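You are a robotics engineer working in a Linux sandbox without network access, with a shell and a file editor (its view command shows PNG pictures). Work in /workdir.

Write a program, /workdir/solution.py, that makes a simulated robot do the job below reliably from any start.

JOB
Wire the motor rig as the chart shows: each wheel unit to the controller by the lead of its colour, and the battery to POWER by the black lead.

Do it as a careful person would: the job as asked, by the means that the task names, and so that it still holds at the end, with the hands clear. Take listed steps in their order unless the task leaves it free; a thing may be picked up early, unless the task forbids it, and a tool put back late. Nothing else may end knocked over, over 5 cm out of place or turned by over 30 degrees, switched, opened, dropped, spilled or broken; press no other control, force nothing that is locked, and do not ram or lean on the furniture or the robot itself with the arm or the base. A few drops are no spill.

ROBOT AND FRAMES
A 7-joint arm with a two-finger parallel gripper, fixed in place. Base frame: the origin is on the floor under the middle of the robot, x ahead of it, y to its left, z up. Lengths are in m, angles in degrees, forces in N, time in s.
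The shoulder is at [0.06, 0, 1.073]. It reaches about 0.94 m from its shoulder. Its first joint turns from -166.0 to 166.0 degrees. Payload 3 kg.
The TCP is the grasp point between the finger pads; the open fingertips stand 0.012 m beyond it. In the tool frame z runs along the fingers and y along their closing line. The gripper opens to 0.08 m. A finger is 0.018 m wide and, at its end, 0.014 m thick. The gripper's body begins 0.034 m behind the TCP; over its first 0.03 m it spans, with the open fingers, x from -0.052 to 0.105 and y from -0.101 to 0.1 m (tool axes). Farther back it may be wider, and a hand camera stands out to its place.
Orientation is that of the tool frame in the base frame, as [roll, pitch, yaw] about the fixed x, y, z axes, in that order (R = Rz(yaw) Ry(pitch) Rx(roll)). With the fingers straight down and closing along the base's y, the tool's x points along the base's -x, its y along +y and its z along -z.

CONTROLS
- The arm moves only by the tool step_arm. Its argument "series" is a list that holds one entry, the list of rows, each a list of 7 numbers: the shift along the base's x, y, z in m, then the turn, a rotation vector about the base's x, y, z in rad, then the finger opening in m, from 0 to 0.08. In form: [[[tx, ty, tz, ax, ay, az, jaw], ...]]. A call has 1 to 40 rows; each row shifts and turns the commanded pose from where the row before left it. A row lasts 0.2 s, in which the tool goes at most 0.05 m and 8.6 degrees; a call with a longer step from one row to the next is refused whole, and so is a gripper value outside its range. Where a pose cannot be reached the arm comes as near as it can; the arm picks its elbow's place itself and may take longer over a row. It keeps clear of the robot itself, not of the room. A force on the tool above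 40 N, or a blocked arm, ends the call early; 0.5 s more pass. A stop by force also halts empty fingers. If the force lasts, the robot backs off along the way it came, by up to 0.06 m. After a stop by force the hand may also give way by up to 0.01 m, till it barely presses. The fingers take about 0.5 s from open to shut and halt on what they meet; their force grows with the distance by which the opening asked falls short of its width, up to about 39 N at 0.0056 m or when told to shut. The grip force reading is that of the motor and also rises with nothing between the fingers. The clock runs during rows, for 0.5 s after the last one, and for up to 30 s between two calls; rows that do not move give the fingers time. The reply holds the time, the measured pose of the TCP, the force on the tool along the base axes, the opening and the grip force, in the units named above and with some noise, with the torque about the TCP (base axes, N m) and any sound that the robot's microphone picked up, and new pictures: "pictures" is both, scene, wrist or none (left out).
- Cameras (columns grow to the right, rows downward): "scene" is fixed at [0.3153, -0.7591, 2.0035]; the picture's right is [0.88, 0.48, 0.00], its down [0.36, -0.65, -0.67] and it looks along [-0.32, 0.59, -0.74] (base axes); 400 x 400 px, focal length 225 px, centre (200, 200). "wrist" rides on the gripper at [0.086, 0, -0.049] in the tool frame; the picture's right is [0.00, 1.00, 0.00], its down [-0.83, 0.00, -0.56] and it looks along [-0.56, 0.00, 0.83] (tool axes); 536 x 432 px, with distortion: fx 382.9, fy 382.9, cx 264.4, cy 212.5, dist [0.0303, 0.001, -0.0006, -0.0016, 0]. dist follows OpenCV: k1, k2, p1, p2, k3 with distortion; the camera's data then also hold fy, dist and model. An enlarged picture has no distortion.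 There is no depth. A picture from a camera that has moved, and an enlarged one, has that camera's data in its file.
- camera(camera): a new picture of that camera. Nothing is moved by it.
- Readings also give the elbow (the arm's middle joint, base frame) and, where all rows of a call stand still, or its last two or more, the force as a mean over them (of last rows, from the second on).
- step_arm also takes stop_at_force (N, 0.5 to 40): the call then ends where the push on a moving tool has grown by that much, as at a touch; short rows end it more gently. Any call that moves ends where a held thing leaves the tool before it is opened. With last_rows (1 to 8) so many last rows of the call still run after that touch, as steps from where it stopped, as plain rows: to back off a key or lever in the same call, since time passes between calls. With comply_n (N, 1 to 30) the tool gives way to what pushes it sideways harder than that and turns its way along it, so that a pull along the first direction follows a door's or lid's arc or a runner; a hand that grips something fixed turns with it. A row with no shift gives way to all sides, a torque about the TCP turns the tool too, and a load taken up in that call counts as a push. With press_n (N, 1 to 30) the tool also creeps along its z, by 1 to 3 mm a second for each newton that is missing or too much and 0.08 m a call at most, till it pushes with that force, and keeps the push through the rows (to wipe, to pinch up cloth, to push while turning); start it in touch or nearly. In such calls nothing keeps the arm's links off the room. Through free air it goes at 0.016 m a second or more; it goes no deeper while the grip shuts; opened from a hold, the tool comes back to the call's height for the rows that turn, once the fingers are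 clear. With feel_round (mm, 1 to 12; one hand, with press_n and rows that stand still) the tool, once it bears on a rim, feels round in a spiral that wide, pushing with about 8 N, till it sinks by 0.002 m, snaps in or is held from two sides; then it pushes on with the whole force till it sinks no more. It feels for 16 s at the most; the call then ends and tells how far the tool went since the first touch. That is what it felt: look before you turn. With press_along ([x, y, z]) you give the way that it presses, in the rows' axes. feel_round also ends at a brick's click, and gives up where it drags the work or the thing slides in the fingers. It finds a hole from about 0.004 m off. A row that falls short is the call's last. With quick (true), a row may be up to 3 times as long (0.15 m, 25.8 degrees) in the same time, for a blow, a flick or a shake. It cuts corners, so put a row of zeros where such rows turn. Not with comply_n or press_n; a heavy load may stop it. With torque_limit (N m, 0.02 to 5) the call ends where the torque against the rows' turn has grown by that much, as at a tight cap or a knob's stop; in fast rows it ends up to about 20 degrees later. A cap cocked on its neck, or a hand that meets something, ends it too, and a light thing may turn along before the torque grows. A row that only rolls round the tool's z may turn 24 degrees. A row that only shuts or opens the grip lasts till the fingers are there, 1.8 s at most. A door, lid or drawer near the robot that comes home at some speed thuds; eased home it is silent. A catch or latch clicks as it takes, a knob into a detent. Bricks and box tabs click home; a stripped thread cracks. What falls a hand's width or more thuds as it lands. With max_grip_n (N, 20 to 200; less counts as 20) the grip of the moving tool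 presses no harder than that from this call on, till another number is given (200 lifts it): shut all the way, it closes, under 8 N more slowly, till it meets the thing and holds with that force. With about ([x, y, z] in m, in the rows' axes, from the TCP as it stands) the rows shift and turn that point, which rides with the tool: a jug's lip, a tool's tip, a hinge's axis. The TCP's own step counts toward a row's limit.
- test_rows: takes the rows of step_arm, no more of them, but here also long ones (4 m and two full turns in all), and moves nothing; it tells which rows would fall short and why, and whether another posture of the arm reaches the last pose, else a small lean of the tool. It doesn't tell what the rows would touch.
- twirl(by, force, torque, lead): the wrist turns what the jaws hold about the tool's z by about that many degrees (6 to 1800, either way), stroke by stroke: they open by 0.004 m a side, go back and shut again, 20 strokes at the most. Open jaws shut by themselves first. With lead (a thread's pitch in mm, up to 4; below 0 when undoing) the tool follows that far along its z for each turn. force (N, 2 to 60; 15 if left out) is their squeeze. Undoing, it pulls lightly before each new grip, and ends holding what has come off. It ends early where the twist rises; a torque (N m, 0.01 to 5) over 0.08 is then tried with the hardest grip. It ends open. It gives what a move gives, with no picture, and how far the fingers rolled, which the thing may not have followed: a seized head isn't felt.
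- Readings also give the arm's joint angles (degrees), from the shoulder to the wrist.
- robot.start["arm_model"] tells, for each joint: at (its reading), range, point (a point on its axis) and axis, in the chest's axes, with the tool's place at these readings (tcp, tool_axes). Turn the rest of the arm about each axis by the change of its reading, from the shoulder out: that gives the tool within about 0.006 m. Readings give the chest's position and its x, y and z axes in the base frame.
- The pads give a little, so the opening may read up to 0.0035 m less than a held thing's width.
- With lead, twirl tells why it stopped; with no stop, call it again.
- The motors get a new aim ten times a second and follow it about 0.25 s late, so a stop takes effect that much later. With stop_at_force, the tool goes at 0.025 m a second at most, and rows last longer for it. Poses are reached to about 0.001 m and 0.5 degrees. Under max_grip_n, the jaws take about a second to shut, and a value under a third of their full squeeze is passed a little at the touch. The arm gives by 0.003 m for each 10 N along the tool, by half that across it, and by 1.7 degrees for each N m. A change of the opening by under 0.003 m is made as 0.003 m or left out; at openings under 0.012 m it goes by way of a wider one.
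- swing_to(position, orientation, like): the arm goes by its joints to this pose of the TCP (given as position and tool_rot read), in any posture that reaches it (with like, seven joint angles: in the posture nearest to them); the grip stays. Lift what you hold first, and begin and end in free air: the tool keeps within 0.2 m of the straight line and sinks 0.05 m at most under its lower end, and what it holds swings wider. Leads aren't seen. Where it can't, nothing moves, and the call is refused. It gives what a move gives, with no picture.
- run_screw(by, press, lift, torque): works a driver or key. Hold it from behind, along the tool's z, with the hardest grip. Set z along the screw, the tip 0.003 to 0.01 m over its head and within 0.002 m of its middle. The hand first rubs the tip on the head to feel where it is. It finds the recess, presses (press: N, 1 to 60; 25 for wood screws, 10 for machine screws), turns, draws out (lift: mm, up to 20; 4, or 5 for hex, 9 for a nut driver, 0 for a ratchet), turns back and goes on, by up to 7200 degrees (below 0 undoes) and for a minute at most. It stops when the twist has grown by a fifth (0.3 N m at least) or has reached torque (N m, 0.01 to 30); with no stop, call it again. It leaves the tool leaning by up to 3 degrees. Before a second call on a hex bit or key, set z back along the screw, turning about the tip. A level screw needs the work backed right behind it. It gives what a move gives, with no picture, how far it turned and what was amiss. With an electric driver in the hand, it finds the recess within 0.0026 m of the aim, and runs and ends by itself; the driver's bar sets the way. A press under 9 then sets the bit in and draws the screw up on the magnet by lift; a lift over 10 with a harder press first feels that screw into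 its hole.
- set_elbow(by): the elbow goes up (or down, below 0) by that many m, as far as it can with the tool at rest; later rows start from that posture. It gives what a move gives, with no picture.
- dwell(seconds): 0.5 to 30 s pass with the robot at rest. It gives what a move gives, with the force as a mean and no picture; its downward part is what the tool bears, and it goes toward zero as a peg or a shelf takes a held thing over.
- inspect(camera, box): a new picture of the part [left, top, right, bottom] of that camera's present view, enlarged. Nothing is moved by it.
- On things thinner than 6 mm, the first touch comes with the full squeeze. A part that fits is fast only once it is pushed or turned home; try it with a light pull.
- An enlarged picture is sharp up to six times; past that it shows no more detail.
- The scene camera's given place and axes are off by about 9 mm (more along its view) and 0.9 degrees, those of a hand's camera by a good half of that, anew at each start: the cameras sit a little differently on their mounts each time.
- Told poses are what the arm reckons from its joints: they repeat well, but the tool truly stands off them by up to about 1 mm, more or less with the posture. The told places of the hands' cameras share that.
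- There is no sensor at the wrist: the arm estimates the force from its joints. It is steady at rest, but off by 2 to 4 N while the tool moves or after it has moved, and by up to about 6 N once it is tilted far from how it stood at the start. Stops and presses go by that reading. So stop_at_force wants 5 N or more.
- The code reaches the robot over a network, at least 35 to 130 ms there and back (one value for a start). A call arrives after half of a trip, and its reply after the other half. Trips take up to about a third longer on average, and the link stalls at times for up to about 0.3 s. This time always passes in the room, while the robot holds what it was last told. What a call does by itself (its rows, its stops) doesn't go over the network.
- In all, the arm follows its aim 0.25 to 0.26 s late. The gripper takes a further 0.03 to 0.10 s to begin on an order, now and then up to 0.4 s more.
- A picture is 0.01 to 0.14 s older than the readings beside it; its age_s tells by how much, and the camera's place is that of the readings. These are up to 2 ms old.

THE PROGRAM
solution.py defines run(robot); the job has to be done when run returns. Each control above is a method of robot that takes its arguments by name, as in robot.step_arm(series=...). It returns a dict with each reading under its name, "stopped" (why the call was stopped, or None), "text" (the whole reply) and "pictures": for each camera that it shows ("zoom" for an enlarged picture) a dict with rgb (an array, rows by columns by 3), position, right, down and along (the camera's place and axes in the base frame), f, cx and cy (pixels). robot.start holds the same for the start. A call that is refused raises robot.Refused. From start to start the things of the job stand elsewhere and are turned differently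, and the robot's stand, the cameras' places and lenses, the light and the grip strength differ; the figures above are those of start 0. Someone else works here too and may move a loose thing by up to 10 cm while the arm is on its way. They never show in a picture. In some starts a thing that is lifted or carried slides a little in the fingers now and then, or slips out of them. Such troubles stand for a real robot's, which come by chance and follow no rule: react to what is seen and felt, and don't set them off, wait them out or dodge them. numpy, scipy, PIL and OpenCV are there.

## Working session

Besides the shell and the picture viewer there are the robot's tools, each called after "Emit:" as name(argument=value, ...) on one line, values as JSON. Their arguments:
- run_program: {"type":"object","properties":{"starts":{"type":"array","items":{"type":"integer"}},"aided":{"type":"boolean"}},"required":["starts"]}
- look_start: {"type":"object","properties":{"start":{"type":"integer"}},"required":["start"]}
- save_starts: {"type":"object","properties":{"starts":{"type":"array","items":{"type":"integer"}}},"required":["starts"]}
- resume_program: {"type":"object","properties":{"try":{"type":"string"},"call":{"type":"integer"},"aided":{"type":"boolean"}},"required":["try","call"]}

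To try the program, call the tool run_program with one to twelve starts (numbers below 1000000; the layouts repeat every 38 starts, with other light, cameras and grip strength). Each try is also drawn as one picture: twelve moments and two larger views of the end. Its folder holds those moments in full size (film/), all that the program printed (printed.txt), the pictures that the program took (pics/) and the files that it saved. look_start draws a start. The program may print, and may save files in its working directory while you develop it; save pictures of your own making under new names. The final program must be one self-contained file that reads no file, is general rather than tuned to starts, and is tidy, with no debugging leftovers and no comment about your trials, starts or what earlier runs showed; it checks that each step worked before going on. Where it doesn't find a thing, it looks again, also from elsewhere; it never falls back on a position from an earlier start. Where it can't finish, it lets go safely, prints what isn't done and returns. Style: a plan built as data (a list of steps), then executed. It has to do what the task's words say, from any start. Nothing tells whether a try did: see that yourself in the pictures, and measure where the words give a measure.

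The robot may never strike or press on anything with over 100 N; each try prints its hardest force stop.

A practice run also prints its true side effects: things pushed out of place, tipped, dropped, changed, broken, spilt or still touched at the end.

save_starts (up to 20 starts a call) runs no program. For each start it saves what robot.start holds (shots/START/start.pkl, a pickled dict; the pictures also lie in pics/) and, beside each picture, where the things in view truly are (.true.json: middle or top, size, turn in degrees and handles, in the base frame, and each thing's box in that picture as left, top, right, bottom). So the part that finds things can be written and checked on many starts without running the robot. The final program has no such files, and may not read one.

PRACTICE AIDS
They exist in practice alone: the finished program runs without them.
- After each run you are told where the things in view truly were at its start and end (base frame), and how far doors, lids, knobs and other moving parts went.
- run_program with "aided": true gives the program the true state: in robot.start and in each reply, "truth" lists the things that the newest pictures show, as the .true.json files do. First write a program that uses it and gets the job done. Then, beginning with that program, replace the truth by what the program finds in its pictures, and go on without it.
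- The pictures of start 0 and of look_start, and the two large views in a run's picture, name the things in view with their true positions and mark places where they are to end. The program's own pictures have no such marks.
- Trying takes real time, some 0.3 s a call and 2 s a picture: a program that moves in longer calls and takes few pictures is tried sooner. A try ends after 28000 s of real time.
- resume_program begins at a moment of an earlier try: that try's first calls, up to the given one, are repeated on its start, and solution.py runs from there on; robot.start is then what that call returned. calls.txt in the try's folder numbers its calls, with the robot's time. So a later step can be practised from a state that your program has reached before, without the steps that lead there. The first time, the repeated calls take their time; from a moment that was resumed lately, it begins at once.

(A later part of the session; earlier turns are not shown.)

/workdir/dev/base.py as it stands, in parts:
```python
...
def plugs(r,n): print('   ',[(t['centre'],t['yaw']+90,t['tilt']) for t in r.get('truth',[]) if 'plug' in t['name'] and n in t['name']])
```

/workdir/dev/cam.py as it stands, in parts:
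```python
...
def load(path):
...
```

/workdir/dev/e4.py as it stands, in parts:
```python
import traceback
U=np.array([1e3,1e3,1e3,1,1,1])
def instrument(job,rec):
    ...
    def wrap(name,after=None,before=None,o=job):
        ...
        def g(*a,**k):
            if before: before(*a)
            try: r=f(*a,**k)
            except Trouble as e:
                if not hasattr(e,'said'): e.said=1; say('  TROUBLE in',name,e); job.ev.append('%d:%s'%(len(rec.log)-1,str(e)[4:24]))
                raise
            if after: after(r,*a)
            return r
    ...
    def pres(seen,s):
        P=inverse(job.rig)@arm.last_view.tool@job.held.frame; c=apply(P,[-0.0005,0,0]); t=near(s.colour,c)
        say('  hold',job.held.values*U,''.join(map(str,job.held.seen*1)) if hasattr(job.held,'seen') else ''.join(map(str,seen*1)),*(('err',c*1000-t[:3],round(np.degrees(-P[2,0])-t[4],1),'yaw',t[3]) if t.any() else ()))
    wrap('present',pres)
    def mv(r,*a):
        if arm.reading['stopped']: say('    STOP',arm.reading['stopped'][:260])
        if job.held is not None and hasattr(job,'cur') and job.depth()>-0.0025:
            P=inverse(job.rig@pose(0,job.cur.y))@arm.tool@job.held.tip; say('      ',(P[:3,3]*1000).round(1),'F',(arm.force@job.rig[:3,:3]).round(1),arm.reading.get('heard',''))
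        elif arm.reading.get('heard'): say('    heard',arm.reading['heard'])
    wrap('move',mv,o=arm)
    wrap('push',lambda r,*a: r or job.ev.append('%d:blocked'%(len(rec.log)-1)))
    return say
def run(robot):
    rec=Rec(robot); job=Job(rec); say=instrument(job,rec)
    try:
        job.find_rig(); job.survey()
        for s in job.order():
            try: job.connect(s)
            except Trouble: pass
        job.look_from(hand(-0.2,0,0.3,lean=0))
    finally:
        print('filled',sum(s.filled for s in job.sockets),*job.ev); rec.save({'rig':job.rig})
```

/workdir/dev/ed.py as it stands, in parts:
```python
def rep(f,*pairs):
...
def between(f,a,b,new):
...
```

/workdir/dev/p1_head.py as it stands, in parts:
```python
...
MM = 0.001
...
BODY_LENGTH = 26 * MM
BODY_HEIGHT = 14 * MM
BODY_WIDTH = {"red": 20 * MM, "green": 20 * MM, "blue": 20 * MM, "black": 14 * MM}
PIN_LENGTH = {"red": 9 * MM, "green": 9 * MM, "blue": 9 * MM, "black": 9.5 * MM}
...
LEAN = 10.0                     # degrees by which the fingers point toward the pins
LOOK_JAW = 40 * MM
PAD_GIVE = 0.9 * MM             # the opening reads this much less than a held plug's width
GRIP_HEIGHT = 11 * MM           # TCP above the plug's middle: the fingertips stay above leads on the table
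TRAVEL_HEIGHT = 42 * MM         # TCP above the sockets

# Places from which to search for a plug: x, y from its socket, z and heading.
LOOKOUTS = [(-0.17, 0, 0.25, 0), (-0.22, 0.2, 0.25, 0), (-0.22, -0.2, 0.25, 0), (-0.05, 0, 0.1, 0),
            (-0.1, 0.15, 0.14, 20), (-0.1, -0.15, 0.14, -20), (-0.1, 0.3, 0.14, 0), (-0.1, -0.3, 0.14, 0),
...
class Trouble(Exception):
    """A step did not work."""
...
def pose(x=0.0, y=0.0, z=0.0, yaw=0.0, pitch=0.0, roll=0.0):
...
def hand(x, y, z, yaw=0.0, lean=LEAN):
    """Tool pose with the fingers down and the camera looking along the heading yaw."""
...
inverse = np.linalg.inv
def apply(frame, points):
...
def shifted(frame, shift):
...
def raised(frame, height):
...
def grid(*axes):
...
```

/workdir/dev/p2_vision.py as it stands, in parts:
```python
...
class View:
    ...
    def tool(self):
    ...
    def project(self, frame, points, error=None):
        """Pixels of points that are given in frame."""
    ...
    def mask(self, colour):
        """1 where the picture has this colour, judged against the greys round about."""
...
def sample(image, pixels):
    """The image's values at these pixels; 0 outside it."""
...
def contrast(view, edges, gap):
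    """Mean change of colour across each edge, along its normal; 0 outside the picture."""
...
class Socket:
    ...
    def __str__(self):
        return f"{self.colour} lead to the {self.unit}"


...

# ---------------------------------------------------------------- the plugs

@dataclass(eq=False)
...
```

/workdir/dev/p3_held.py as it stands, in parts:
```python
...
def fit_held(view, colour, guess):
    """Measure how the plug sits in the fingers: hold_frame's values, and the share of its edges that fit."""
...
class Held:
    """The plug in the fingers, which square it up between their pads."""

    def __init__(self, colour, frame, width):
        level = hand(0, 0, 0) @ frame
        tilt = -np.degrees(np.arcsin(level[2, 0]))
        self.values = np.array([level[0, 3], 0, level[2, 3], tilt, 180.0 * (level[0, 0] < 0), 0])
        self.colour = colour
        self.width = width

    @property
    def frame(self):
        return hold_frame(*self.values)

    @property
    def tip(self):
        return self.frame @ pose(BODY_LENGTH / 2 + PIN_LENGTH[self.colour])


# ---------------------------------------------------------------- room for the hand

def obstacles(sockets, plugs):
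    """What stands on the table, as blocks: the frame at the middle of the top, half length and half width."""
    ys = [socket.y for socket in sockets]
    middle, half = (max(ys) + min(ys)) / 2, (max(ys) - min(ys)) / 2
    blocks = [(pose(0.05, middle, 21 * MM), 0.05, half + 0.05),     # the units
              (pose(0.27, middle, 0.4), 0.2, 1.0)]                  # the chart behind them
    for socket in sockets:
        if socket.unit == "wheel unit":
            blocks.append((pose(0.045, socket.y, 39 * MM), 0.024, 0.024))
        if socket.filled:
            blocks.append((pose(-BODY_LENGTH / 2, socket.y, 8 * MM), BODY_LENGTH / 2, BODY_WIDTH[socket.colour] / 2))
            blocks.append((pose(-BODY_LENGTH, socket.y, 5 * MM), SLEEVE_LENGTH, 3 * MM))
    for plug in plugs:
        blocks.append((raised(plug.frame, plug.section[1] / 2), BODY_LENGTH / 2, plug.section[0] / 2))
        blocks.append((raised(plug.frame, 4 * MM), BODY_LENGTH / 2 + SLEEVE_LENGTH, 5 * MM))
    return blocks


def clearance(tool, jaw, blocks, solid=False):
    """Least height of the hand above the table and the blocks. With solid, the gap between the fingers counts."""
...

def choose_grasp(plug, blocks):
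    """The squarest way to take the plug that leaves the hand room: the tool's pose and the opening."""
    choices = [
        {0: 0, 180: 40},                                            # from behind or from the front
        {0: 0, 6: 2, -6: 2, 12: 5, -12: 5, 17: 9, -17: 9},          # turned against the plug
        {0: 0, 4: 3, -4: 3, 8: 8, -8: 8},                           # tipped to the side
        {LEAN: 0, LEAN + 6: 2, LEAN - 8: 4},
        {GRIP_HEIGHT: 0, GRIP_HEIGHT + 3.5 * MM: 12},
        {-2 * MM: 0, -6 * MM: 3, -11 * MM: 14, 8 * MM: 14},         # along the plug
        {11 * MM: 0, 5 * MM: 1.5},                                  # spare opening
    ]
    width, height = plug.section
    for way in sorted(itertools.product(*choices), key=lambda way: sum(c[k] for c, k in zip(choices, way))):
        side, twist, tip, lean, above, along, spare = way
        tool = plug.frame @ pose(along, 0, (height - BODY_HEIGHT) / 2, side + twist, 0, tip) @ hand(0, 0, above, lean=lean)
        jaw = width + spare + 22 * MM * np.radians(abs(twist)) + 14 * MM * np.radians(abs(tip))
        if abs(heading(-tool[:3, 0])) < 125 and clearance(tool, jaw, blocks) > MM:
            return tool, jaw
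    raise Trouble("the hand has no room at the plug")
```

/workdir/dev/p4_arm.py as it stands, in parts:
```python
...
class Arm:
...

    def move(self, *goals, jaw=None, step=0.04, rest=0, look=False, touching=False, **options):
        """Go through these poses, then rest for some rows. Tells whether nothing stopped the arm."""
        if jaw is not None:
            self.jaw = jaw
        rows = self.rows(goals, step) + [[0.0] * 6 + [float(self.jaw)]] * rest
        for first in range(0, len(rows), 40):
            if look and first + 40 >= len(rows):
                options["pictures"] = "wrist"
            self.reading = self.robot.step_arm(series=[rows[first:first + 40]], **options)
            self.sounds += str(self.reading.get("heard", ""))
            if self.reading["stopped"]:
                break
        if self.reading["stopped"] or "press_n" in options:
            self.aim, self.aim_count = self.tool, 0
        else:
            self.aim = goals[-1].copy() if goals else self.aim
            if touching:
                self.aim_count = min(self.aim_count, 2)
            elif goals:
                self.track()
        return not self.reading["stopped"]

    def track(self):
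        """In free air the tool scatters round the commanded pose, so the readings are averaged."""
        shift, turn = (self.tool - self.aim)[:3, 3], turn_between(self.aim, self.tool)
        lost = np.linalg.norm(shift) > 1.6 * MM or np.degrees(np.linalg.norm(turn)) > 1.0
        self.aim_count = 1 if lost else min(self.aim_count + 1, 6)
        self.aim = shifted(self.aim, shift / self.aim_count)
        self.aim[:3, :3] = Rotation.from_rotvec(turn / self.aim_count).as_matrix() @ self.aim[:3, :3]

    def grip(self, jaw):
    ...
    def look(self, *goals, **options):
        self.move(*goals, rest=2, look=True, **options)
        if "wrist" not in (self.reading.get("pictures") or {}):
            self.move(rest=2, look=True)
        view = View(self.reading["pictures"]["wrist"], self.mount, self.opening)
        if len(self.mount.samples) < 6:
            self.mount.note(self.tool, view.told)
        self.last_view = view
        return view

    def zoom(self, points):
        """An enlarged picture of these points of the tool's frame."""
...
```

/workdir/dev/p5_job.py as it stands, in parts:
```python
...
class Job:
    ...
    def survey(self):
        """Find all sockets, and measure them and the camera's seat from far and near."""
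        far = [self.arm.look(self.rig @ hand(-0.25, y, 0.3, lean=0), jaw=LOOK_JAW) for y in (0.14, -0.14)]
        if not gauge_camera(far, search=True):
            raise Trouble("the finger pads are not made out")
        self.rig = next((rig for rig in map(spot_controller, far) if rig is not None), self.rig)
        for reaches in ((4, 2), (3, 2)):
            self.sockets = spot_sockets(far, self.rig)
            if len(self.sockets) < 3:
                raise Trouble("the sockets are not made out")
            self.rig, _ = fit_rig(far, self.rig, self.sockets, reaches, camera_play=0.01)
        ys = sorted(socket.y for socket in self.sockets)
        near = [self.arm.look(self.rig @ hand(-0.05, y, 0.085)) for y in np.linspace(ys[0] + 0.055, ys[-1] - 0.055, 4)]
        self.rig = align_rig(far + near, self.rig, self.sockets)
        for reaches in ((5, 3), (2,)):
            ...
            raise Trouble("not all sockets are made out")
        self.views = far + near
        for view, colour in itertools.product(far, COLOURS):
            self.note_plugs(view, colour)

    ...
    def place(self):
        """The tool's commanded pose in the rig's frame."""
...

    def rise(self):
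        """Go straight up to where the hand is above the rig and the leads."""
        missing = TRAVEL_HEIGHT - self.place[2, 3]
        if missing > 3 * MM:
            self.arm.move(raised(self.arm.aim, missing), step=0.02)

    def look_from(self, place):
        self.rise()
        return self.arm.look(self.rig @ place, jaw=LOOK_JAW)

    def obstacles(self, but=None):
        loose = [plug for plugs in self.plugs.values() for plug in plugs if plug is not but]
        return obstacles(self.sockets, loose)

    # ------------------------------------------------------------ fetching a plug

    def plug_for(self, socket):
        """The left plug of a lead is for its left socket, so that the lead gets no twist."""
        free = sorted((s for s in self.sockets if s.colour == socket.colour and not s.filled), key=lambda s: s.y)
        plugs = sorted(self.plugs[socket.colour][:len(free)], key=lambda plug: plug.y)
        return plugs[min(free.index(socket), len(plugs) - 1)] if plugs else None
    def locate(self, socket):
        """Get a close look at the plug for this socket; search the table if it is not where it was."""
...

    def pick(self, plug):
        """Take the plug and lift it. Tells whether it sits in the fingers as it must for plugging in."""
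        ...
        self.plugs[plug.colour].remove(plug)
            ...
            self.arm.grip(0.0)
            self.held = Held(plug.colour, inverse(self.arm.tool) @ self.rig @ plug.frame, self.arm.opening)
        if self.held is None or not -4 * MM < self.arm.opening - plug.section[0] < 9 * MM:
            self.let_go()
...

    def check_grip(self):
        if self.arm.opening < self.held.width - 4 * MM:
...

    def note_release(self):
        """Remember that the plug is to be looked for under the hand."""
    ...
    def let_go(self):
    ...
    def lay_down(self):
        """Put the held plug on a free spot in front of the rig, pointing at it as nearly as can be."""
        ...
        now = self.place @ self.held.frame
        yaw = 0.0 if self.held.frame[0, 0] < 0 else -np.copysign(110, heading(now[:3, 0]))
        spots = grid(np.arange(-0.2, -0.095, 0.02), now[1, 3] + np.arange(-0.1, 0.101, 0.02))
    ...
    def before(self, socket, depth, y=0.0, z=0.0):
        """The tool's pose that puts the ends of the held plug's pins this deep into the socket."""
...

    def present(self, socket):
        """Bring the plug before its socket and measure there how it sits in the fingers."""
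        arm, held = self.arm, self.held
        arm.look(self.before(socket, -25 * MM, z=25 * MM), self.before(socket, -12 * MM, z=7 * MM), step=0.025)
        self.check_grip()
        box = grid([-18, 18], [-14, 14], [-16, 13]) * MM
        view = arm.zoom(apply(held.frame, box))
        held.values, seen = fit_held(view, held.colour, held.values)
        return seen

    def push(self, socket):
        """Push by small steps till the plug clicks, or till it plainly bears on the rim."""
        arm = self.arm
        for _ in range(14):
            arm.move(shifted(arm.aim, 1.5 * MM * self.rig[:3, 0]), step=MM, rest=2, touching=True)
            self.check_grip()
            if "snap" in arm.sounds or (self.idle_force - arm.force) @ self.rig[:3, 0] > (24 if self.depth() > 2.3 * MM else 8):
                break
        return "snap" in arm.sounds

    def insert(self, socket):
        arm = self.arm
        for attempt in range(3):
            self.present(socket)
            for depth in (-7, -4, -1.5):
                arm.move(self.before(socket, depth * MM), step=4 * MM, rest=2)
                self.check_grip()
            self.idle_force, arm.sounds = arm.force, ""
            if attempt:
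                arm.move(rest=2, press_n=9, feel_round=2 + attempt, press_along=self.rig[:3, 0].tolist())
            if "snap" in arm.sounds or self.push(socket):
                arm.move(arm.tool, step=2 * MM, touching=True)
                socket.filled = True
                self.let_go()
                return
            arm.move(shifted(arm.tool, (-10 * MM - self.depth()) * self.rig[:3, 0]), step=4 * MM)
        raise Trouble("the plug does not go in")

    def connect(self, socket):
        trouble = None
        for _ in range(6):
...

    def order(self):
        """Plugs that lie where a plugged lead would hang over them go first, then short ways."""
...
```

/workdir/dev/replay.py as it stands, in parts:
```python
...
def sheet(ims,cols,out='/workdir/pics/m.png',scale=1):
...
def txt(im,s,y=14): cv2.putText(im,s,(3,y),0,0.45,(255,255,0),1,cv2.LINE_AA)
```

```bash
cd /workdir/dev; python3 - <<'E'
from ed import *
between('p4_arm.py','    def move(self','    def track(self','''    def move(self, *goals, jaw=None, step=0.04, rest=0, look=False, touching=False, **options):
        """Go through these poses, then rest for some rows.

        A move that is meant to be touching tells whether nothing stopped it; any other must not be stopped.
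        """
        if jaw is not None:
            self.jaw = jaw
        rows = self.rows(goals, step) + [[0.0] * 6 + [float(self.jaw)]] * rest
        for first in range(0, len(rows), 40):
            if look and first + 40 >= len(rows):
                options["pictures"] = "wrist"
            self.reading = self.robot.step_arm(series=[rows[first:first + 40]], **options)
            self.sounds += str(self.reading.get("heard", ""))
            if self.reading["stopped"]:
                break
        if self.reading["stopped"] or "press_n" in options:
            self.aim, self.aim_count = self.tool, 0
            if not touching:
                raise Trouble(f"the arm was {self.reading['stopped']}")
        else:
            self.aim = goals[-1].copy() if goals else self.aim
            if touching:
                self.aim_count = min(self.aim_count, 2)
            elif goals:
                self.track()
        return not self.reading["stopped"]

''')
rep('p4_arm.py','''        if "wrist" not in (self.reading.get("pictures") or {}):
            self.move(rest=2, look=True)
''','')
rep('p3_held.py','def choose_grasp(plug, blocks):','def choose_grasp(plug, blocks, best_lean):','{LEAN: 0, LEAN + 6: 2, LEAN - 8: 4}','{best_lean: 0, best_lean + 6: 2, best_lean - 4: 3, best_lean - 8: 5}')
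rep('p2_vision.py','''# ---------------------------------------------------------------- the plugs
''','''def gap_at(view, rig, socket):
    """How far the body of the plug in this socket stands off the panel; None if there is no plug."""
    a, b, c = BODY_LENGTH / 2, BODY_WIDTH[socket.colour] / 2, BODY_HEIGHT / 2
    seat = rig @ pose(-a, socket.y)
    back = grid([-a], np.linspace(-b, b, 9)[1:-1], np.linspace(-c, c, 9)[1:5])
    if sample(view.mask(socket.colour), view.project(seat, back)).mean() < 0.75:
        return None
    gaps = np.arange(-3, 9.1, 0.5) * MM
    edges = np.array([[[-a, side * 4 * MM, -c], [-a, side * b, -c]] for side in (-1, 1)])
    edges = view.project(seat, edges - np.outer(gaps, [1, 0, 0])[:, None, None])
    return gaps[np.argmax(np.linalg.norm(contrast(view, edges, 1.5), axis=-1).min(axis=1))]


# ---------------------------------------------------------------- the plugs
''')
between('p5_job.py','    def rise(self','    def obstacles','''    def rise(self):
        """Go straight up to where the hand is above the rig and the leads; first draw held pins back."""
        if self.held is not None and self.place[2, 3] > -8 * MM and self.depth() > -6 * MM:
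            self.arm.move(shifted(self.arm.tool, (-10 * MM - self.depth()) * self.rig[:3, 0]), step=4 * MM)
        missing = TRAVEL_HEIGHT - self.place[2, 3]
        if missing > 3 * MM:
            self.arm.move(raised(self.arm.aim, missing), step=0.02)

    def look_from(self, place):
        self.rise()
        return self.arm.look(self.rig @ place, jaw=LOOK_JAW)

    def look_at_face(self, y):
        return self.look_from(hand(-0.05, y, 0.085))

    def look_along_face(self):
        ys = [socket.y for socket in self.sockets]
        return [self.look_at_face(y) for y in np.linspace(min(ys) + 0.055, max(ys) - 0.055, 4)]

''')
rep('p5_job.py','''        ys = sorted(socket.y for socket in self.sockets)
        near = [self.arm.look(self.rig @ hand(-0.05, y, 0.085)) for y in np.linspace(ys[0] + 0.055, ys[-1] - 0.055, 4)]
''','''        near = self.look_along_face()
''','''        self.views = far + near
''','')
between('p5_job.py','    def pick(self','    def check_grip','''    def lean_for(self, socket):
        """Toward the end of its reach the arm needs the wrist farther back."""
        distance = np.linalg.norm(apply(self.rig, [0, socket.y, 0]) - self.shoulder)
        return LEAN + np.clip((distance - 0.865) / (3.3 * MM), 0, 9)

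    def take(self, colour, frame, grasp, jaw):
        """Come down from above and shut the fingers on the plug that is at frame."""
        goal = self.rig @ grasp
        self.arm.move(raised(goal, TRAVEL_HEIGHT - grasp[2, 3]), raised(goal, 18 * MM), jaw=jaw, step=0.02)
        down = self.arm.move(goal, step=2.5 * MM, stop_at_force=7, touching=True)
        if down or self.arm.tool[2, 3] < goal[2, 3] + 2 * MM:
            self.arm.grip(0.0)
            if self.arm.opening > BODY_HEIGHT - 4 * MM:
                self.held = Held(colour, inverse(self.arm.tool) @ self.rig @ frame, self.arm.opening)
                return
        self.let_go()
        raise Trouble("the fingers missed the plug")

    def pick(self, socket):
        """Take the plug for this socket and lift it."""
        plug = self.locate(socket)
        self.take(plug.colour, plug.frame, *choose_grasp(plug, self.obstacles(but=plug), self.lean_for(socket)))
        self.plugs[plug.colour].remove(plug)
        self.rise()
        self.check_grip()
        if abs(self.arm.opening + PAD_GIVE - BODY_WIDTH[plug.colour]) > MM or not self.held.forward:
            raise Trouble("the plug is not square in the fingers")

''')
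between('p5_job.py','    def check_grip','    def note_release','''    @property
    def dropped(self):
        return self.arm.opening < BODY_HEIGHT - 4 * MM

    def check_grip(self):
        if self.dropped:
            raise Trouble("the plug slipped out of the fingers")

''')
rep('p5_job.py','''        self.rise()
        self.check_grip()
        now =''','''        self.rise()
        now =''','0.0 if self.held.frame[0, 0] < 0 else','0.0 if self.held.forward else',''', self.arm.opening)
                return''',''')
                return''')
rep('p3_held.py','def __init__(self, colour, frame, width):','def __init__(self, colour, frame):','''        self.width = width
''','','''        self.values = np.array([level[0, 3], 0, level[2, 3], tilt, 180.0 * (level[0, 0] < 0), 0])
''','''        self.forward = level[0, 0] > 0      # the pins point away from the camera
        self.values = np.array([level[0, 3], 0, level[2, 3], tilt, 0 if self.forward else 180, 0])
''')
between('p5_job.py','    def present(self','    def order','''    def present(self, socket):
        """Bring the plug before its socket and measure, against the table, how it sits in the fingers."""
        arm, held = self.arm, self.held
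        self.rise()
        arm.look(self.before(socket, -45 * MM, z=30 * MM), self.before(socket, -45 * MM, z=8 * MM), step=0.025)
        self.check_grip()
        view = arm.zoom(apply(held.frame, grid([-18, 18], [-14, 14], [-16, 13]) * MM))
        held.values, share = fit_held(view, held.colour, held.values)
        if share < 0.55:
            raise Trouble("the plug in the fingers is not made out")
        home = inverse(self.rig) @ self.before(socket, PIN_LENGTH[held.colour] - 1.5 * MM)
        if clearance(home, arm.opening, self.obstacles()) < 0 or held.values[2] < -16 * MM:
            raise Trouble("the plug has slid too far in the fingers")

    def push(self, *steps):
        """Push on by these steps (mm) till the plug clicks or the force is as much as a plug may need."""
        arm, inward = self.arm, self.rig[:3, 0]
        for step in steps:
            if "snap" in arm.sounds or -arm.force @ inward > PUSH_LIMIT:
                return
            arm.move(shifted(arm.aim, step * MM * inward), step=1.2 * MM, rest=2, touching=True)
            self.check_grip()

    def insert(self, socket):
        """Plug in; where the pins bear on the rim, feel round for the holes."""
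        arm = self.arm
        for radius in (3, 5):
            self.present(socket)
            for depth, step in ((-9, 15), (-4.5, 4), (-1.5, 4)):
                arm.move(self.before(socket, depth * MM), step=step * MM, rest=1)
            arm.sounds = ""
            self.push(5)
            if self.depth() < 1.3 * MM:
                arm.move(shifted(arm.tool, -MM * self.rig[:3, 0]), step=2 * MM, touching=True)
                arm.move(rest=2, press_n=9, feel_round=radius, press_along=self.rig[:3, 0].tolist(), touching=True)
            if self.depth() > 1.3 * MM:
                self.push(3, 3, 2.5, 2, 2, 2, 2)
            if "snap" in arm.sounds:
                return self.leave_in(socket)
        raise Trouble("the plug does not click in")

    def leave_in(self, socket):
        socket.filled = True
        self.arm.move(shifted(self.arm.tool, MM * self.rig[:3, 0]), step=2 * MM, touching=True)
        self.let_go()

    def press_home(self, socket, gap):
        """Take hold of a plug that is partly in, and push it all the way."""
        frame = pose(-BODY_LENGTH / 2 - gap, socket.y)
        grasp = frame @ hand(-3 * MM, 0, GRIP_HEIGHT - 2 * MM, lean=self.lean_for(socket))
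        self.take(socket.colour, frame, grasp, BODY_WIDTH[socket.colour] + 9 * MM)
        self.arm.sounds = ""
        self.push(*[2] * 9)
        self.leave_in(socket)

    def empty_hand(self):
        if self.held is not None and not self.dropped:
            self.lay_down()
        elif self.held is not None:
            self.note_release()
            self.let_go()
        self.rise()

    def connect(self, socket):
        """Fetch the plug and plug it in, starting anew after each mishap."""
        for attempt in range(ATTEMPTS):
            try:
                self.empty_hand()
                gap = gap_at(self.look_at_face(socket.y), self.rig, socket) if attempt else None
                if gap is not None:
                    return self.press_home(socket, max(gap, 0.0))
                self.pick(socket)
                return self.insert(socket)
            except Trouble as trouble:
                print(f"{socket}: {trouble}")
        raise Trouble("it did not work in any attempt")

    def check(self):
        """See that every plug is still home."""
        self.empty_hand()
        views = self.look_along_face()
        for socket in self.sockets:
            view = min(views, key=lambda view: abs((inverse(self.rig) @ view.tool)[1, 3] - socket.y))
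            gap = gap_at(view, self.rig, socket)
            socket.gap = gap

''')
rep('p1_head.py','''
# Places from''','''PUSH_LIMIT = 23.0               # N
ATTEMPTS = 6                    # for one plug

# Places from''')
rep('e4.py',"''.join(map(str,job.held.seen*1)) if hasattr(job.held,'seen') else ''.join(map(str,seen*1)),","",
"""    wrap('push',lambda r,*a: r or job.ev.append('%d:blocked'%(len(rec.log)-1)))
""","",
"    def mv(r,*a):\n","""    def mv(r,*a):
        if arm.reading['time_s']>650: raise SystemError('too long')
        if 'feel_round' in rec.log[-1][1]: job.ev.append('%d:feel'%(len(rec.log)-1))
""","job.look_from(hand(-0.2,0,0.3,lean=0))","job.check(); job.ev.append([None if s.gap is None else round(float(s.gap)*1000,1) for s in job.sockets]); job.look_from(hand(-0.2,0,0.3,lean=0))",
"{'rig':job.rig}","{'rig':job.rig,'mount':(job.arm.mount.told,job.arm.mount.error),'ys':[(s.colour,s.unit,s.y) for s in job.sockets]}",
"import traceback\n","_print=print\ndef print(*a,**k):\n    if k or a[0]=='filled': _print(*a,**k)\n",
"str(e)[4:24]","str(e)[4:26] if 'arm was' not in str(e) else str(e).split(':')[1][:30]")
E
bash b.sh e4.py
```

```text
(no output)
```

Emit:
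run_program(starts=[1,2,3,4,5,6,7,13], aided=true)

```text
start 1: the program ran to its end; ended at 265 s after 159 calls; force stops 0; side effects: none; picture: runs/013_start1/film.png
truly, at the start (base frame, m): red motor lead middle [0.265, 0.38, 0.743]; red motor plug middle [0.335, 0.494, 0.747], turned -54.0 degrees; red motor plug middle [0.394, 0.413, 0.747], turned -54.0 degrees; green motor lead middle [0.337, 0.255, 0.744]; green motor plug middle [0.413, 0.364, 0.747], turned -56.0 degrees; green motor plug middle [0.468, 0.278, 0.747], turned -52.0 degrees; blue motor lead middle [0.121, 0.436, 0.743]; black power lead middle [0.444, 0.228, 0.743]; black power plug middle [0.507, 0.345, 0.747], turned -51.0 degrees; black power plug middle [0.572, 0.269, 0.747], turned -51.0 degrees; wiring chart middle [0.71, 0.504, 0.873], turned -45.0 degrees
truly, at the end (base frame, m): red motor lead middle [0.46, 0.345, 0.774]; red motor plug middle [0.548, 0.329, 0.752], turned -98.0 degrees; red motor plug middle [0.428, 0.481, 0.78], turned -41.0 degrees; green motor lead middle [0.448, 0.298, 0.757]; green motor plug middle [0.46, 0.45, 0.779], turned -44.0 degrees; green motor plug middle [0.6, 0.31, 0.78], turned -45.0 degrees; blue motor lead middle [0.317, 0.453, 0.76]; blue motor plug middle [0.282, 0.628, 0.78], turned -45.0 degrees; blue motor plug middle [0.492, 0.418, 0.78], turned -45.0 degrees; black power lead middle [0.52, 0.23, 0.757]; black power plug middle [0.525, 0.385, 0.78], turned -45.0 degrees; black power plug middle [0.678, 0.233, 0.78], turned -45.0 degrees
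filled 8 71:feel 132:plug is not square in  132:lay [0.5, None, 1.5, 0.5, 0.5, 0.5, 0.5, 3.5]

start 2: the program ran to its end; ended at 302 s after 184 calls; force stops 0; side effects: none; picture: runs/013_start2/film.png
truly, at the start (base frame, m): red motor lead middle [0.163, 0.528, 0.743]; red motor plug middle [0.255, 0.625, 0.747], turned -66.0 degrees; red motor plug middle [0.296, 0.534, 0.747], turned -66.0 degrees; green motor lead middle [0.293, 0.362, 0.743]; green motor plug middle [0.354, 0.481, 0.747], turned -49.0 degrees; green motor plug middle [0.42, 0.406, 0.747], turned -49.0 degrees; blue motor plug middle [0.194, 0.517, 0.747], turned -46.0 degrees; black power lead middle [0.409, 0.313, 0.743]; black power plug middle [0.493, 0.417, 0.747], turned -61.0 degrees; black power plug middle [0.541, 0.329, 0.747], turned -61.0 degrees
truly, at the end (base frame, m): red motor lead middle [0.236, 0.573, 0.758]; red motor plug middle [0.281, 0.699, 0.78], turned -45.0 degrees; red motor plug middle [0.356, 0.624, 0.78], turned -45.0 degrees; green motor lead middle [0.374, 0.444, 0.76]; green motor plug middle [0.389, 0.592, 0.78], turned -45.0 degrees; green motor plug middle [0.529, 0.452, 0.78], turned -45.0 degrees; blue motor lead middle [0.245, 0.593, 0.764]; blue motor plug middle [0.211, 0.77, 0.78], turned -45.0 degrees; blue motor plug middle [0.421, 0.559, 0.779], turned -45.0 degrees; black power lead middle [0.45, 0.369, 0.76]; black power plug middle [0.454, 0.527, 0.78], turned -45.0 degrees; black power plug middle [0.607, 0.374, 0.78], turned -45.0 degrees
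filled 8 116:plug has slid too far  116:lay 129:plug has slid too far  129:lay 157:plug is not square in  157:lay [0.0, 0.0, 0.0, -0.5, 1.0, 0.0, 0.0, 0.0]

start 3: the program ran to its end; ended at 257 s after 149 calls; force stops 0; side effects: none; picture: runs/013_start3/film.png
truly, at the start (base frame, m): red motor lead middle [0.309, 0.356, 0.743]; red motor plug middle [0.287, 0.488, 0.747], turned -13.0 degrees; red motor plug middle [0.385, 0.465, 0.747], turned -12.0 degrees; green motor lead middle [0.398, 0.274, 0.743]; green motor plug middle [0.462, 0.393, 0.747], turned -50.0 degrees; green motor plug middle [0.524, 0.315, 0.747], turned -51.0 degrees; blue motor lead middle [0.115, 0.461, 0.743]; blue motor plug middle [0.151, 0.59, 0.747], turned -38.0 degrees; blue motor plug middle [0.23, 0.529, 0.747], turned -38.0 degrees; black power lead middle [0.32, 0.254, 0.745]; black power plug middle [0.429, 0.337, 0.747], turned -71.0 degrees
truly, at the end (base frame, m): red motor lead middle [0.274, 0.464, 0.758]; red motor plug middle [0.317, 0.593, 0.78], turned -45.0 degrees; red motor plug middle [0.392, 0.518, 0.78], turned -45.0 degrees; green motor lead middle [0.414, 0.332, 0.758]; green motor plug middle [0.424, 0.486, 0.78], turned -45.0 degrees; green motor plug middle [0.565, 0.346, 0.78], turned -45.0 degrees; blue motor lead middle [0.28, 0.488, 0.764]; blue motor plug middle [0.246, 0.664, 0.78], turned -45.0 degrees; blue motor plug middle [0.457, 0.453, 0.78], turned -45.0 degrees; black power lead middle [0.484, 0.265, 0.759]; black power plug middle [0.489, 0.42, 0.779], turned -45.0 degrees; black power plug middle [0.642, 0.268, 0.78], turned -45.0 degrees
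filled 8 [-0.5, 0.0, -0.5, -0.5, 0.5, 2.5, 1.5, 2.5]

start 4: the program ran to its end; ended at 286 s after 170 calls; force stops 0; side effects: none; picture: runs/013_start4/film.png
truly, at the start (base frame, m): red motor lead middle [0.279, 0.48, 0.743]; red motor plug middle [0.348, 0.594, 0.747], turned -54.0 degrees; red motor plug middle [0.408, 0.513, 0.747], turned -54.0 degrees; green motor lead middle [0.47, 0.326, 0.743]; green motor plug middle [0.481, 0.459, 0.747], turned -27.0 degrees; green motor plug middle [0.571, 0.414, 0.747], turned -27.0 degrees; blue motor lead middle [0.183, 0.632, 0.743]; blue motor plug middle [0.243, 0.752, 0.747], turned -49.0 degrees; blue motor plug middle [0.309, 0.677, 0.747], turned -49.0 degrees; black power lead middle [0.596, 0.185, 0.743]; black power plug middle [0.563, 0.314, 0.747], turned -8.0 degrees; black power plug middle [0.662, 0.301, 0.747], turned -8.0 degrees
truly, at the end (base frame, m): red motor lead middle [0.309, 0.571, 0.758]; red motor plug middle [0.352, 0.699, 0.78], turned -46.0 degrees; red motor plug middle [0.427, 0.624, 0.78], turned -45.0 degrees; green motor lead middle [0.448, 0.438, 0.758]; green motor plug middle [0.459, 0.591, 0.78], turned -45.0 degrees; green motor plug middle [0.599, 0.451, 0.78], turned -45.0 degrees; blue motor lead middle [0.315, 0.593, 0.765]; blue motor plug middle [0.281, 0.769, 0.78], turned -45.0 degrees; blue motor plug middle [0.492, 0.558, 0.78], turned -45.0 degrees; black power lead middle [0.522, 0.369, 0.76]; black power plug middle [0.525, 0.526, 0.78], turned -45.0 degrees; black power plug middle [0.678, 0.374, 0.78], turned -45.0 degrees
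filled 8 15:plug has slid too far  15:lay 44:plug has slid too far  44:lay [0.0, -0.5, 1.0, 1.5, 2.0, 1.0, 0.5, 4.0]

start 5: the program ran to its end; ended at 245 s after 148 calls; force stops 0; side effects: none; picture: runs/013_start5/film.png
truly, at the start (base frame, m): red motor lead middle [0.262, 0.408, 0.743]; green motor lead middle [0.383, 0.348, 0.743]; green motor plug middle [0.508, 0.384, 0.747], turned -56.0 degrees; black power lead middle [0.53, 0.227, 0.743]; black power plug middle [0.64, 0.303, 0.747], turned -78.0 degrees; black power plug middle [0.662, 0.205, 0.747], turned -78.0 degrees
truly, at the end (base frame, m): red motor lead middle [0.308, 0.502, 0.757]; red motor plug middle [0.352, 0.628, 0.78], turned -45.0 degrees; red motor plug middle [0.427, 0.553, 0.78], turned -45.0 degrees; green motor lead middle [0.45, 0.366, 0.757]; green motor plug middle [0.46, 0.521, 0.78], turned -45.0 degrees; green motor plug middle [0.599, 0.38, 0.78], turned -45.0 degrees; blue motor lead middle [0.316, 0.523, 0.764]; blue motor plug middle [0.281, 0.699, 0.78], turned -45.0 degrees; blue motor plug middle [0.492, 0.488, 0.78], turned -45.0 degrees; black power lead middle [0.519, 0.3, 0.758]; black power plug middle [0.525, 0.456, 0.779], turned -45.0 degrees; black power plug middle [0.678, 0.303, 0.779], turned -45.0 degrees
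filled 8 [0.0, 0.5, 0.0, 1.0, 0.5, 3.5, 1.5, 4.5]

start 6: the program ran to its end; ended at 248 s after 149 calls; force stops 0; side effects: none; picture: runs/013_start6/film.png
truly, at the start (base frame, m): red motor lead middle [0.346, 0.493, 0.743]; green motor lead middle [0.343, 0.445, 0.744]; blue motor lead middle [0.224, 0.61, 0.743]; black power lead middle [0.406, 0.261, 0.742]; black power plug middle [0.467, 0.38, 0.747], turned -49.0 degrees; black power plug middle [0.533, 0.305, 0.747], turned -49.0 degrees
truly, at the end (base frame, m): red motor lead middle [0.471, 0.492, 0.779]; red motor plug middle [0.388, 0.662, 0.78], turned -39.0 degrees; red motor plug middle [0.586, 0.463, 0.747], turned -81.0 degrees; green motor lead middle [0.481, 0.408, 0.758]; green motor plug middle [0.495, 0.556, 0.78], turned -45.0 degrees; green motor plug middle [0.635, 0.416, 0.78], turned -45.0 degrees; blue motor lead middle [0.352, 0.558, 0.76]; blue motor plug middle [0.317, 0.734, 0.78], turned -45.0 degrees; blue motor plug middle [0.527, 0.523, 0.78], turned -45.0 degrees; black power lead middle [0.555, 0.335, 0.758]; black power plug middle [0.56, 0.491, 0.78], turned -45.0 degrees; black power plug middle [0.713, 0.338, 0.78], turned -45.0 degrees
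filled 8 [None, 2.0, 0.0, 2.5, 2.0, 0.5, 0.5, 3.5]

start 7: the program ran to its end; ended at 288 s after 172 calls; force stops 0; side effects: none; picture: runs/013_start7/film.png
truly, at the start (base frame, m): red motor lead middle [0.235, 0.396, 0.743]; red motor plug middle [0.336, 0.454, 0.747], turned -33.0 degrees; green motor lead middle [0.375, 0.351, 0.744]; green motor plug middle [0.425, 0.473, 0.747], turned -39.0 degrees; green motor plug middle [0.497, 0.407, 0.747], turned -48.0 degrees; black power lead middle [0.367, 0.297, 0.743]; black power plug middle [0.428, 0.416, 0.747], turned -47.0 degrees; black power plug middle [0.493, 0.341, 0.747], turned -49.0 degrees; wiring chart middle [0.605, 0.708, 0.873], turned -50.0 degrees
truly, at the end (base frame, m): red motor lead middle [0.273, 0.536, 0.758]; red motor plug middle [0.317, 0.664, 0.78], turned -45.0 degrees; red motor plug middle [0.392, 0.589, 0.78], turned -45.0 degrees; green motor lead middle [0.412, 0.404, 0.759]; green motor plug middle [0.425, 0.556, 0.78], turned -45.0 degrees; green motor plug middle [0.564, 0.415, 0.78], turned -45.0 degrees; blue motor lead middle [0.279, 0.56, 0.765]; blue motor plug middle [0.246, 0.734, 0.78], turned -45.0 degrees; blue motor plug middle [0.457, 0.524, 0.78], turned -45.0 degrees; black power lead middle [0.484, 0.335, 0.758]; black power plug middle [0.49, 0.491, 0.78], turned -45.0 degrees; black power plug middle [0.643, 0.338, 0.78], turned -45.0 degrees
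filled 8 117:plug has slid too far  117:lay 145:plug is not square in  145:lay [0.5, 0.5, 0.0, 4.5, 1.0, 1.0, 1.5, 4.5]

start 13: the program ran to its end; ended at 402 s after 212 calls; force stops 0; side effects: none; picture: runs/013_start13/film.png
truly, at the start (base frame, m): red motor lead middle [0.18, 0.548, 0.744]; red motor plug middle [0.289, 0.639, 0.747], turned -84.0 degrees; red motor plug middle [0.3, 0.539, 0.747], turned -84.0 degrees; green motor lead middle [0.35, 0.383, 0.743]; green motor plug middle [0.402, 0.506, 0.747], turned -45.0 degrees; green motor plug middle [0.473, 0.435, 0.747], turned -45.0 degrees; blue motor lead middle [0.092, 0.48, 0.741]; blue motor plug middle [0.151, 0.6, 0.747], turned -48.0 degrees; blue motor plug middle [0.218, 0.525, 0.747], turned -48.0 degrees; black power lead middle [0.4, 0.254, 0.743]; black power plug middle [0.466, 0.37, 0.747], turned -52.0 degrees; black power plug middle [0.528, 0.292, 0.747], turned -52.0 degrees
truly, at the end (base frame, m): red motor lead middle [0.255, 0.56, 0.76]; red motor plug middle [0.281, 0.699, 0.78], turned -45.0 degrees; red motor plug middle [0.356, 0.624, 0.78], turned -45.0 degrees; green motor lead middle [0.376, 0.441, 0.757]; green motor plug middle [0.389, 0.592, 0.78], turned -45.0 degrees; green motor plug middle [0.529, 0.452, 0.78], turned -45.0 degrees; blue motor lead middle [0.293, 0.61, 0.773]; blue motor plug middle [0.211, 0.77, 0.78], turned -45.0 degrees; blue motor plug middle [0.422, 0.559, 0.78], turned -44.0 degrees; black power lead middle [0.452, 0.368, 0.757]; black power plug middle [0.454, 0.526, 0.779], turned -45.0 degrees; black power plug middle [0.607, 0.374, 0.78], turned -45.0 degrees
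filled 8 140:feel 150:feel 150:lay 162:plug is not square in  162:lay 173:plug is not square in  173:lay 184:plug is not square in  184:lay [0.0, 0.0, 0.0, 3.0, 1.0, 0.5, 2.5, 4.5]
```

```bash
cd /workdir/dev; cat > fl.py <<'E'
# first far views and last view of runs
exec(open('/workdir/dev/replay.py').read())
def rawrec(d): return pickle.load(open('/workdir/runs/%s/rec.pkl'%d,'rb'))
ims=[]
for a in sys.argv[2:]:
    d,_,ks=a.partition(':'); log,ex=rawrec(d); W=[i for i,(n,k,r) in enumerate(log) if r['pictures']]
    def far():
        F=[i for i in W if 'position' in log[i][2] and abs(log[i][2]['position'][2]-1.08)<0.012 and i>0]
        return F[:2][::-1]+[W[-1]]
    for i in (far() if not ks else [max(w for w in W if w<=int(k)) for k in ks.split(',')]):
        p=log[i][2]['pictures']; im=cv2.imdecode((p.get('wrist') or p.get('zoom') or p.get('scene'))['rgb'],1); im=(255*(im/255)**0.75).astype(np.uint8); txt(im,'%s %d'%(d,i)); ims.append(im)
c=int(sys.argv[1]); sheet(ims,c,scale=min(1,1650/536/c))
E
python3 fl.py 3 013_start1 013_start6 013_start13; for k in 1 6 13; do grep -E "CONNECT|heard|TROUBLE" ../runs/013_start$k/log.txt | sed 's/lead to the//;s/CONNECT//' | tr '\n' ' '; echo; done
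```

```text
[7]  blue  wheel unit [24]  black  controller [41]  red  controller [58]  green  controller [76]  red  wheel unit [93]  black  battery [110]  green  wheel unit [127]  blue  controller [132]   TROUBLE in pick the plug is not square in the fingers [143]     heard pop 
[8]  black  controller [25]  blue  wheel unit [42]  black  battery [60]  green  wheel unit [77]  blue  controller [93]  red  wheel unit [110]  red  controller [127]  green  controller [145]     heard pop 
[8]  black  battery [25]  red  controller [42]  red  wheel unit [59]  green  controller [76]  blue  wheel unit [93]  black  controller [110]  green  wheel unit [127]  blue  controller [162]   TROUBLE in pick the plug is not square in the fingers [173]   TROUBLE in pick the plug is not square in the fingers [184]   TROUBLE in pick the plug is not square in the fingers 
```

View /workdir/pics/m.png

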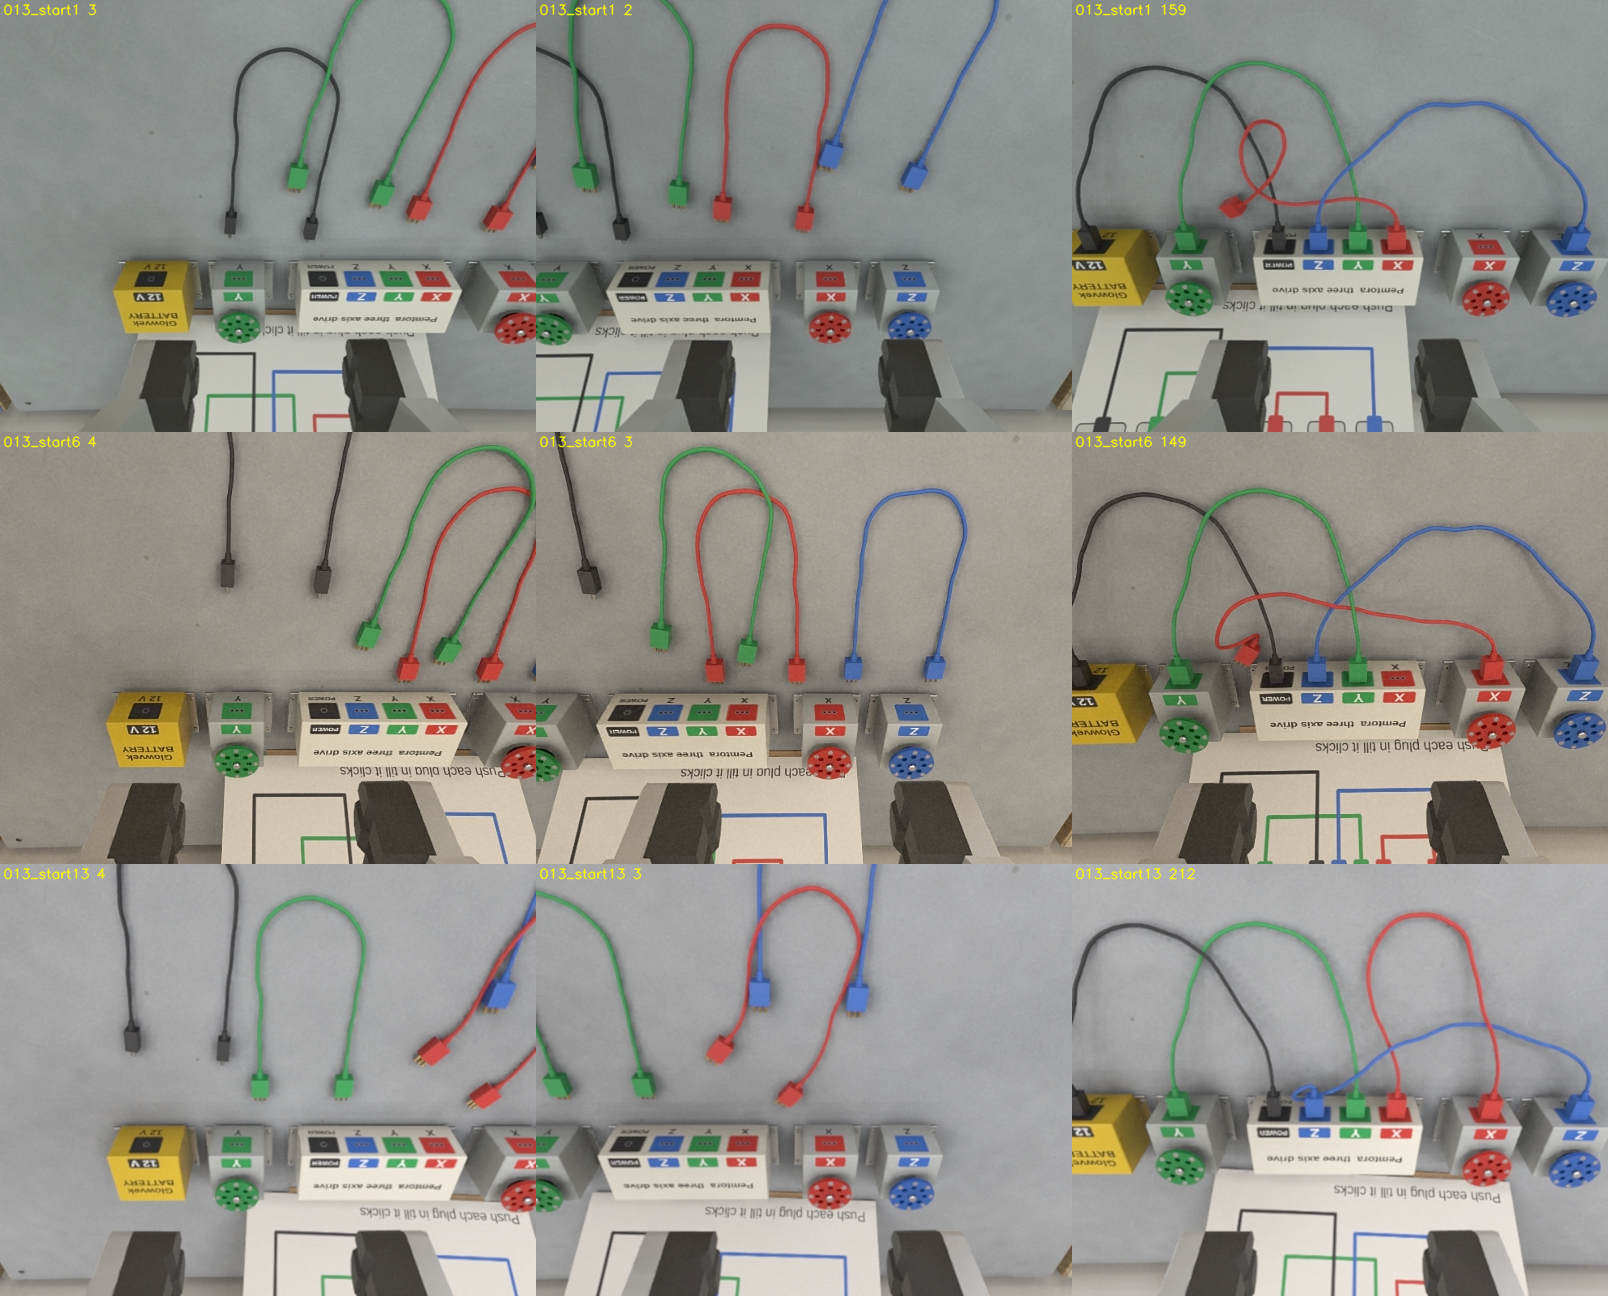

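```bash
cd /workdir/dev; python3 fl.py 4 013_start1:128,137,138,143,156 013_start6:128,133,145 013_start13:128,133,144,158; show(){ sed -n "/^\[$2\]/,/^\[$3\]/p" ../runs/013_start$1/log.txt | grep -v "  F \| F \[" | cut -c1-125; }; show 1 127 145; show 6 127 146; show 13 127 200;  python3 stops.py 013_start6 129 133; python3 stops.py 013_start6 142 145;  python3 stops.py 013_start13 132 139
```

```text
[127] CONNECT blue lead to the controller
[128]   saw blue (-157.1 171.1 yaw -17 s0.93) [-13.8 276.   -0.4  -0.1   0. ] [-156.8  171.5  -33.4  -17.1    0. ]
[132]   TROUBLE in pick the plug is not square in the fingers
[132]   LAY DOWN
[138]   saw blue (-158.2 172.4 yaw -12 s0.88) [-13.8 276.   -0.4  -0.1   0. ] [-158.2  173.   -33.4  -12.1    0. ]
[142]   picked None 0.0194 36.1 [  1.65   0.   -10.93   0.01   0.     0.  ]
[143]     heard pop
[144]   hold [  2.45   0.23 -10.76   0.13  -0.02   0.91] err [-0.63 -0.03 -0.19] -0.8 yaw -0.1
[127] CONNECT green lead to the controller
[128]   saw green (-68.5 76.6 yaw 16 s0.82) [-68.6  77.2 -30.3  16.    7. ]
[132]   picked None 0.0193 32.5 [  1.69   0.   -10.75  -0.11   0.     0.  ]
[134]   hold [ 0.61  0.11 -9.08  5.79 -0.03 -0.15] err [-1.11  0.52 -1.16] -0.2 yaw -1.0
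[145]     heard pop
[127] CONNECT blue lead to the controller
[128]   saw blue (-180.3 92.8 yaw 142 s0.89) [-179.3   92.7  -33.2  -38.1    0. ]
[132]   picked None 0.0191 40.1 [  2.08   0.   -10.59  -0.09   0.     0.  ]
[134]   hold [  0.44  -0.07 -10.17   0.19   0.03   0.75] err [-0.37  0.21  0.72] -0.0 yaw -179.1
[144]   hold [  0.39  -0.01 -10.23   0.41   0.01   0.74] err [-0.42 -0.21  0.43] 0.2 yaw 179.9
[150]   LAY DOWN
[158]   saw blue (-97.1 -21.2 yaw 175 s0.68) [-100.9  -19.8  -30.1  176.9   10. ]
[162]   TROUBLE in pick the plug is not square in the fingers
[162]   LAY DOWN
[168]   saw blue (-71.9 -45.3 yaw 167 s0.84) [-71.3 -45.3 -33.1 165.9   0. ]
[169]   saw blue (-72.1 -45.5 yaw 166 s0.80) [-71.3 -45.3 -33.1 165.9   0. ]
[173]   TROUBLE in pick the plug is not square in the fingers
[173]   LAY DOWN
[179]   saw blue (-97.2 -51.2 yaw 162 s0.82) [-96.7 -50.9 -33.1 162.9   0. ]
[180]   saw blue (-97.8 -50.9 yaw 160 s0.74) [-96.7 -50.9 -33.1 162.9   0. ]
[184]   TROUBLE in pick the plug is not square in the fingers
[184]   LAY DOWN
[190]   saw blue (-117.2 -71.4 yaw 145 s0.76) [-117.3  -71.4  -33.1  143.9    0. ]
[191]   saw blue (-117.9 -70.7 yaw 144 s0.82) [-117.3  -71.4  -33.1  143.9    0. ]
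[195]   picked None 0.0188 39.5 [  0.3    0.   -16.91   8.14   0.     0.  ]
[197]   hold [  4.32   0.05 -12.96  -6.06   0.12   1.92] err [ 0.61 -0.19 -0.06] -0.1 yaw 1.9
129 step_arm {} 7 [-69.8  76.   -3.7] yaw 16.3 lean 9.9 F [ 0.5  0.2 -0.1] 0.0311 215.7  
130 step_arm {'stop_at_force': 7} 8 [-70.   75.8 -22.1] yaw 16.2 lean 9.9 F [-0.1  1.8  0.4] 0.0311 217.9  
131 step_arm {} 2 [-70.   75.8 -22.2] yaw 16.2 lean 9.9 F [-0.2  1.9  0.3] 0.0193 219.1  
132 step_arm {} 4 [-70.   75.6  41.8] yaw 16.2 lean 9.8 F [-1.8  1.3 -0.9] 0.0193 220.5  
133 step_arm {'pictures': 'wrist'} 6 [-68.4  23.6  18.7] yaw -0.0 lean 10.0 F [0.1 1.1 0.2] 0.0191 222.3  
142 step_arm {} 2 [-14.7  24.    8.9] yaw -0.0 lean 15.7 F [-5.7 -0.2  0.7] 0.0191 234.4  
143 step_arm {} 2 [-14.9  23.9   8.9] yaw 0.1 lean 15.8 F [-2.1  0.1 -0.3] 0.0273 236.0  
144 step_arm {} 2 [-14.6  24.1  40.3] yaw 0.2 lean 15.7 F [-2.8  0.8 -2.5] 0.0273 237.0  
145 step_arm {'pictures': 'wrist'} 9 [ -49.2 -228.6   86.7] yaw -0.3 lean 9.9 F [ 0.1  1.3 -0.6] 0.0403 239.4  pop
132 step_arm {} 4 [-179.3   91.6   41.3] yaw 124.7 lean 10.0 F [-0.9 -0.5 -0.3] 0.0191 219.1  
133 step_arm {'pictures': 'wrist'} 19 [-69.7 -22.6  17.8] yaw 0.3 lean 10.2 F [ 0.2 -0.4  0.5] 0.0191 223.5  
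134 inspect
135 step_arm {} 4 [-33.3 -24.7   8.6] yaw -0.3 lean 9.6 F [-6.9 -3.5  0.2] 0.0191 225.5  
136 step_arm {} 3 [-28.  -22.8   8.6] yaw 0.2 lean 10.0 F [-10.3  -5.5  -1. ] 0.0191 226.7  
137 step_arm {} 3 [-25.7 -23.    9.4] yaw -0.1 lean 10.2 F [-13.4  -6.4  -1. ] 0.0191 227.8  
138 step_arm {} 7 [-22.7 -23.2   9.4] yaw -0.1 lean 10.0 F [-18.8  -6.9  -1.4] 0.0191 229.8  
139 step_arm {} 2 [-23.5 -23.3   9.6] yaw 0.0 lean 9.8 F [-14.2  -7.5  -1.3] 0.0191 230.7  
```

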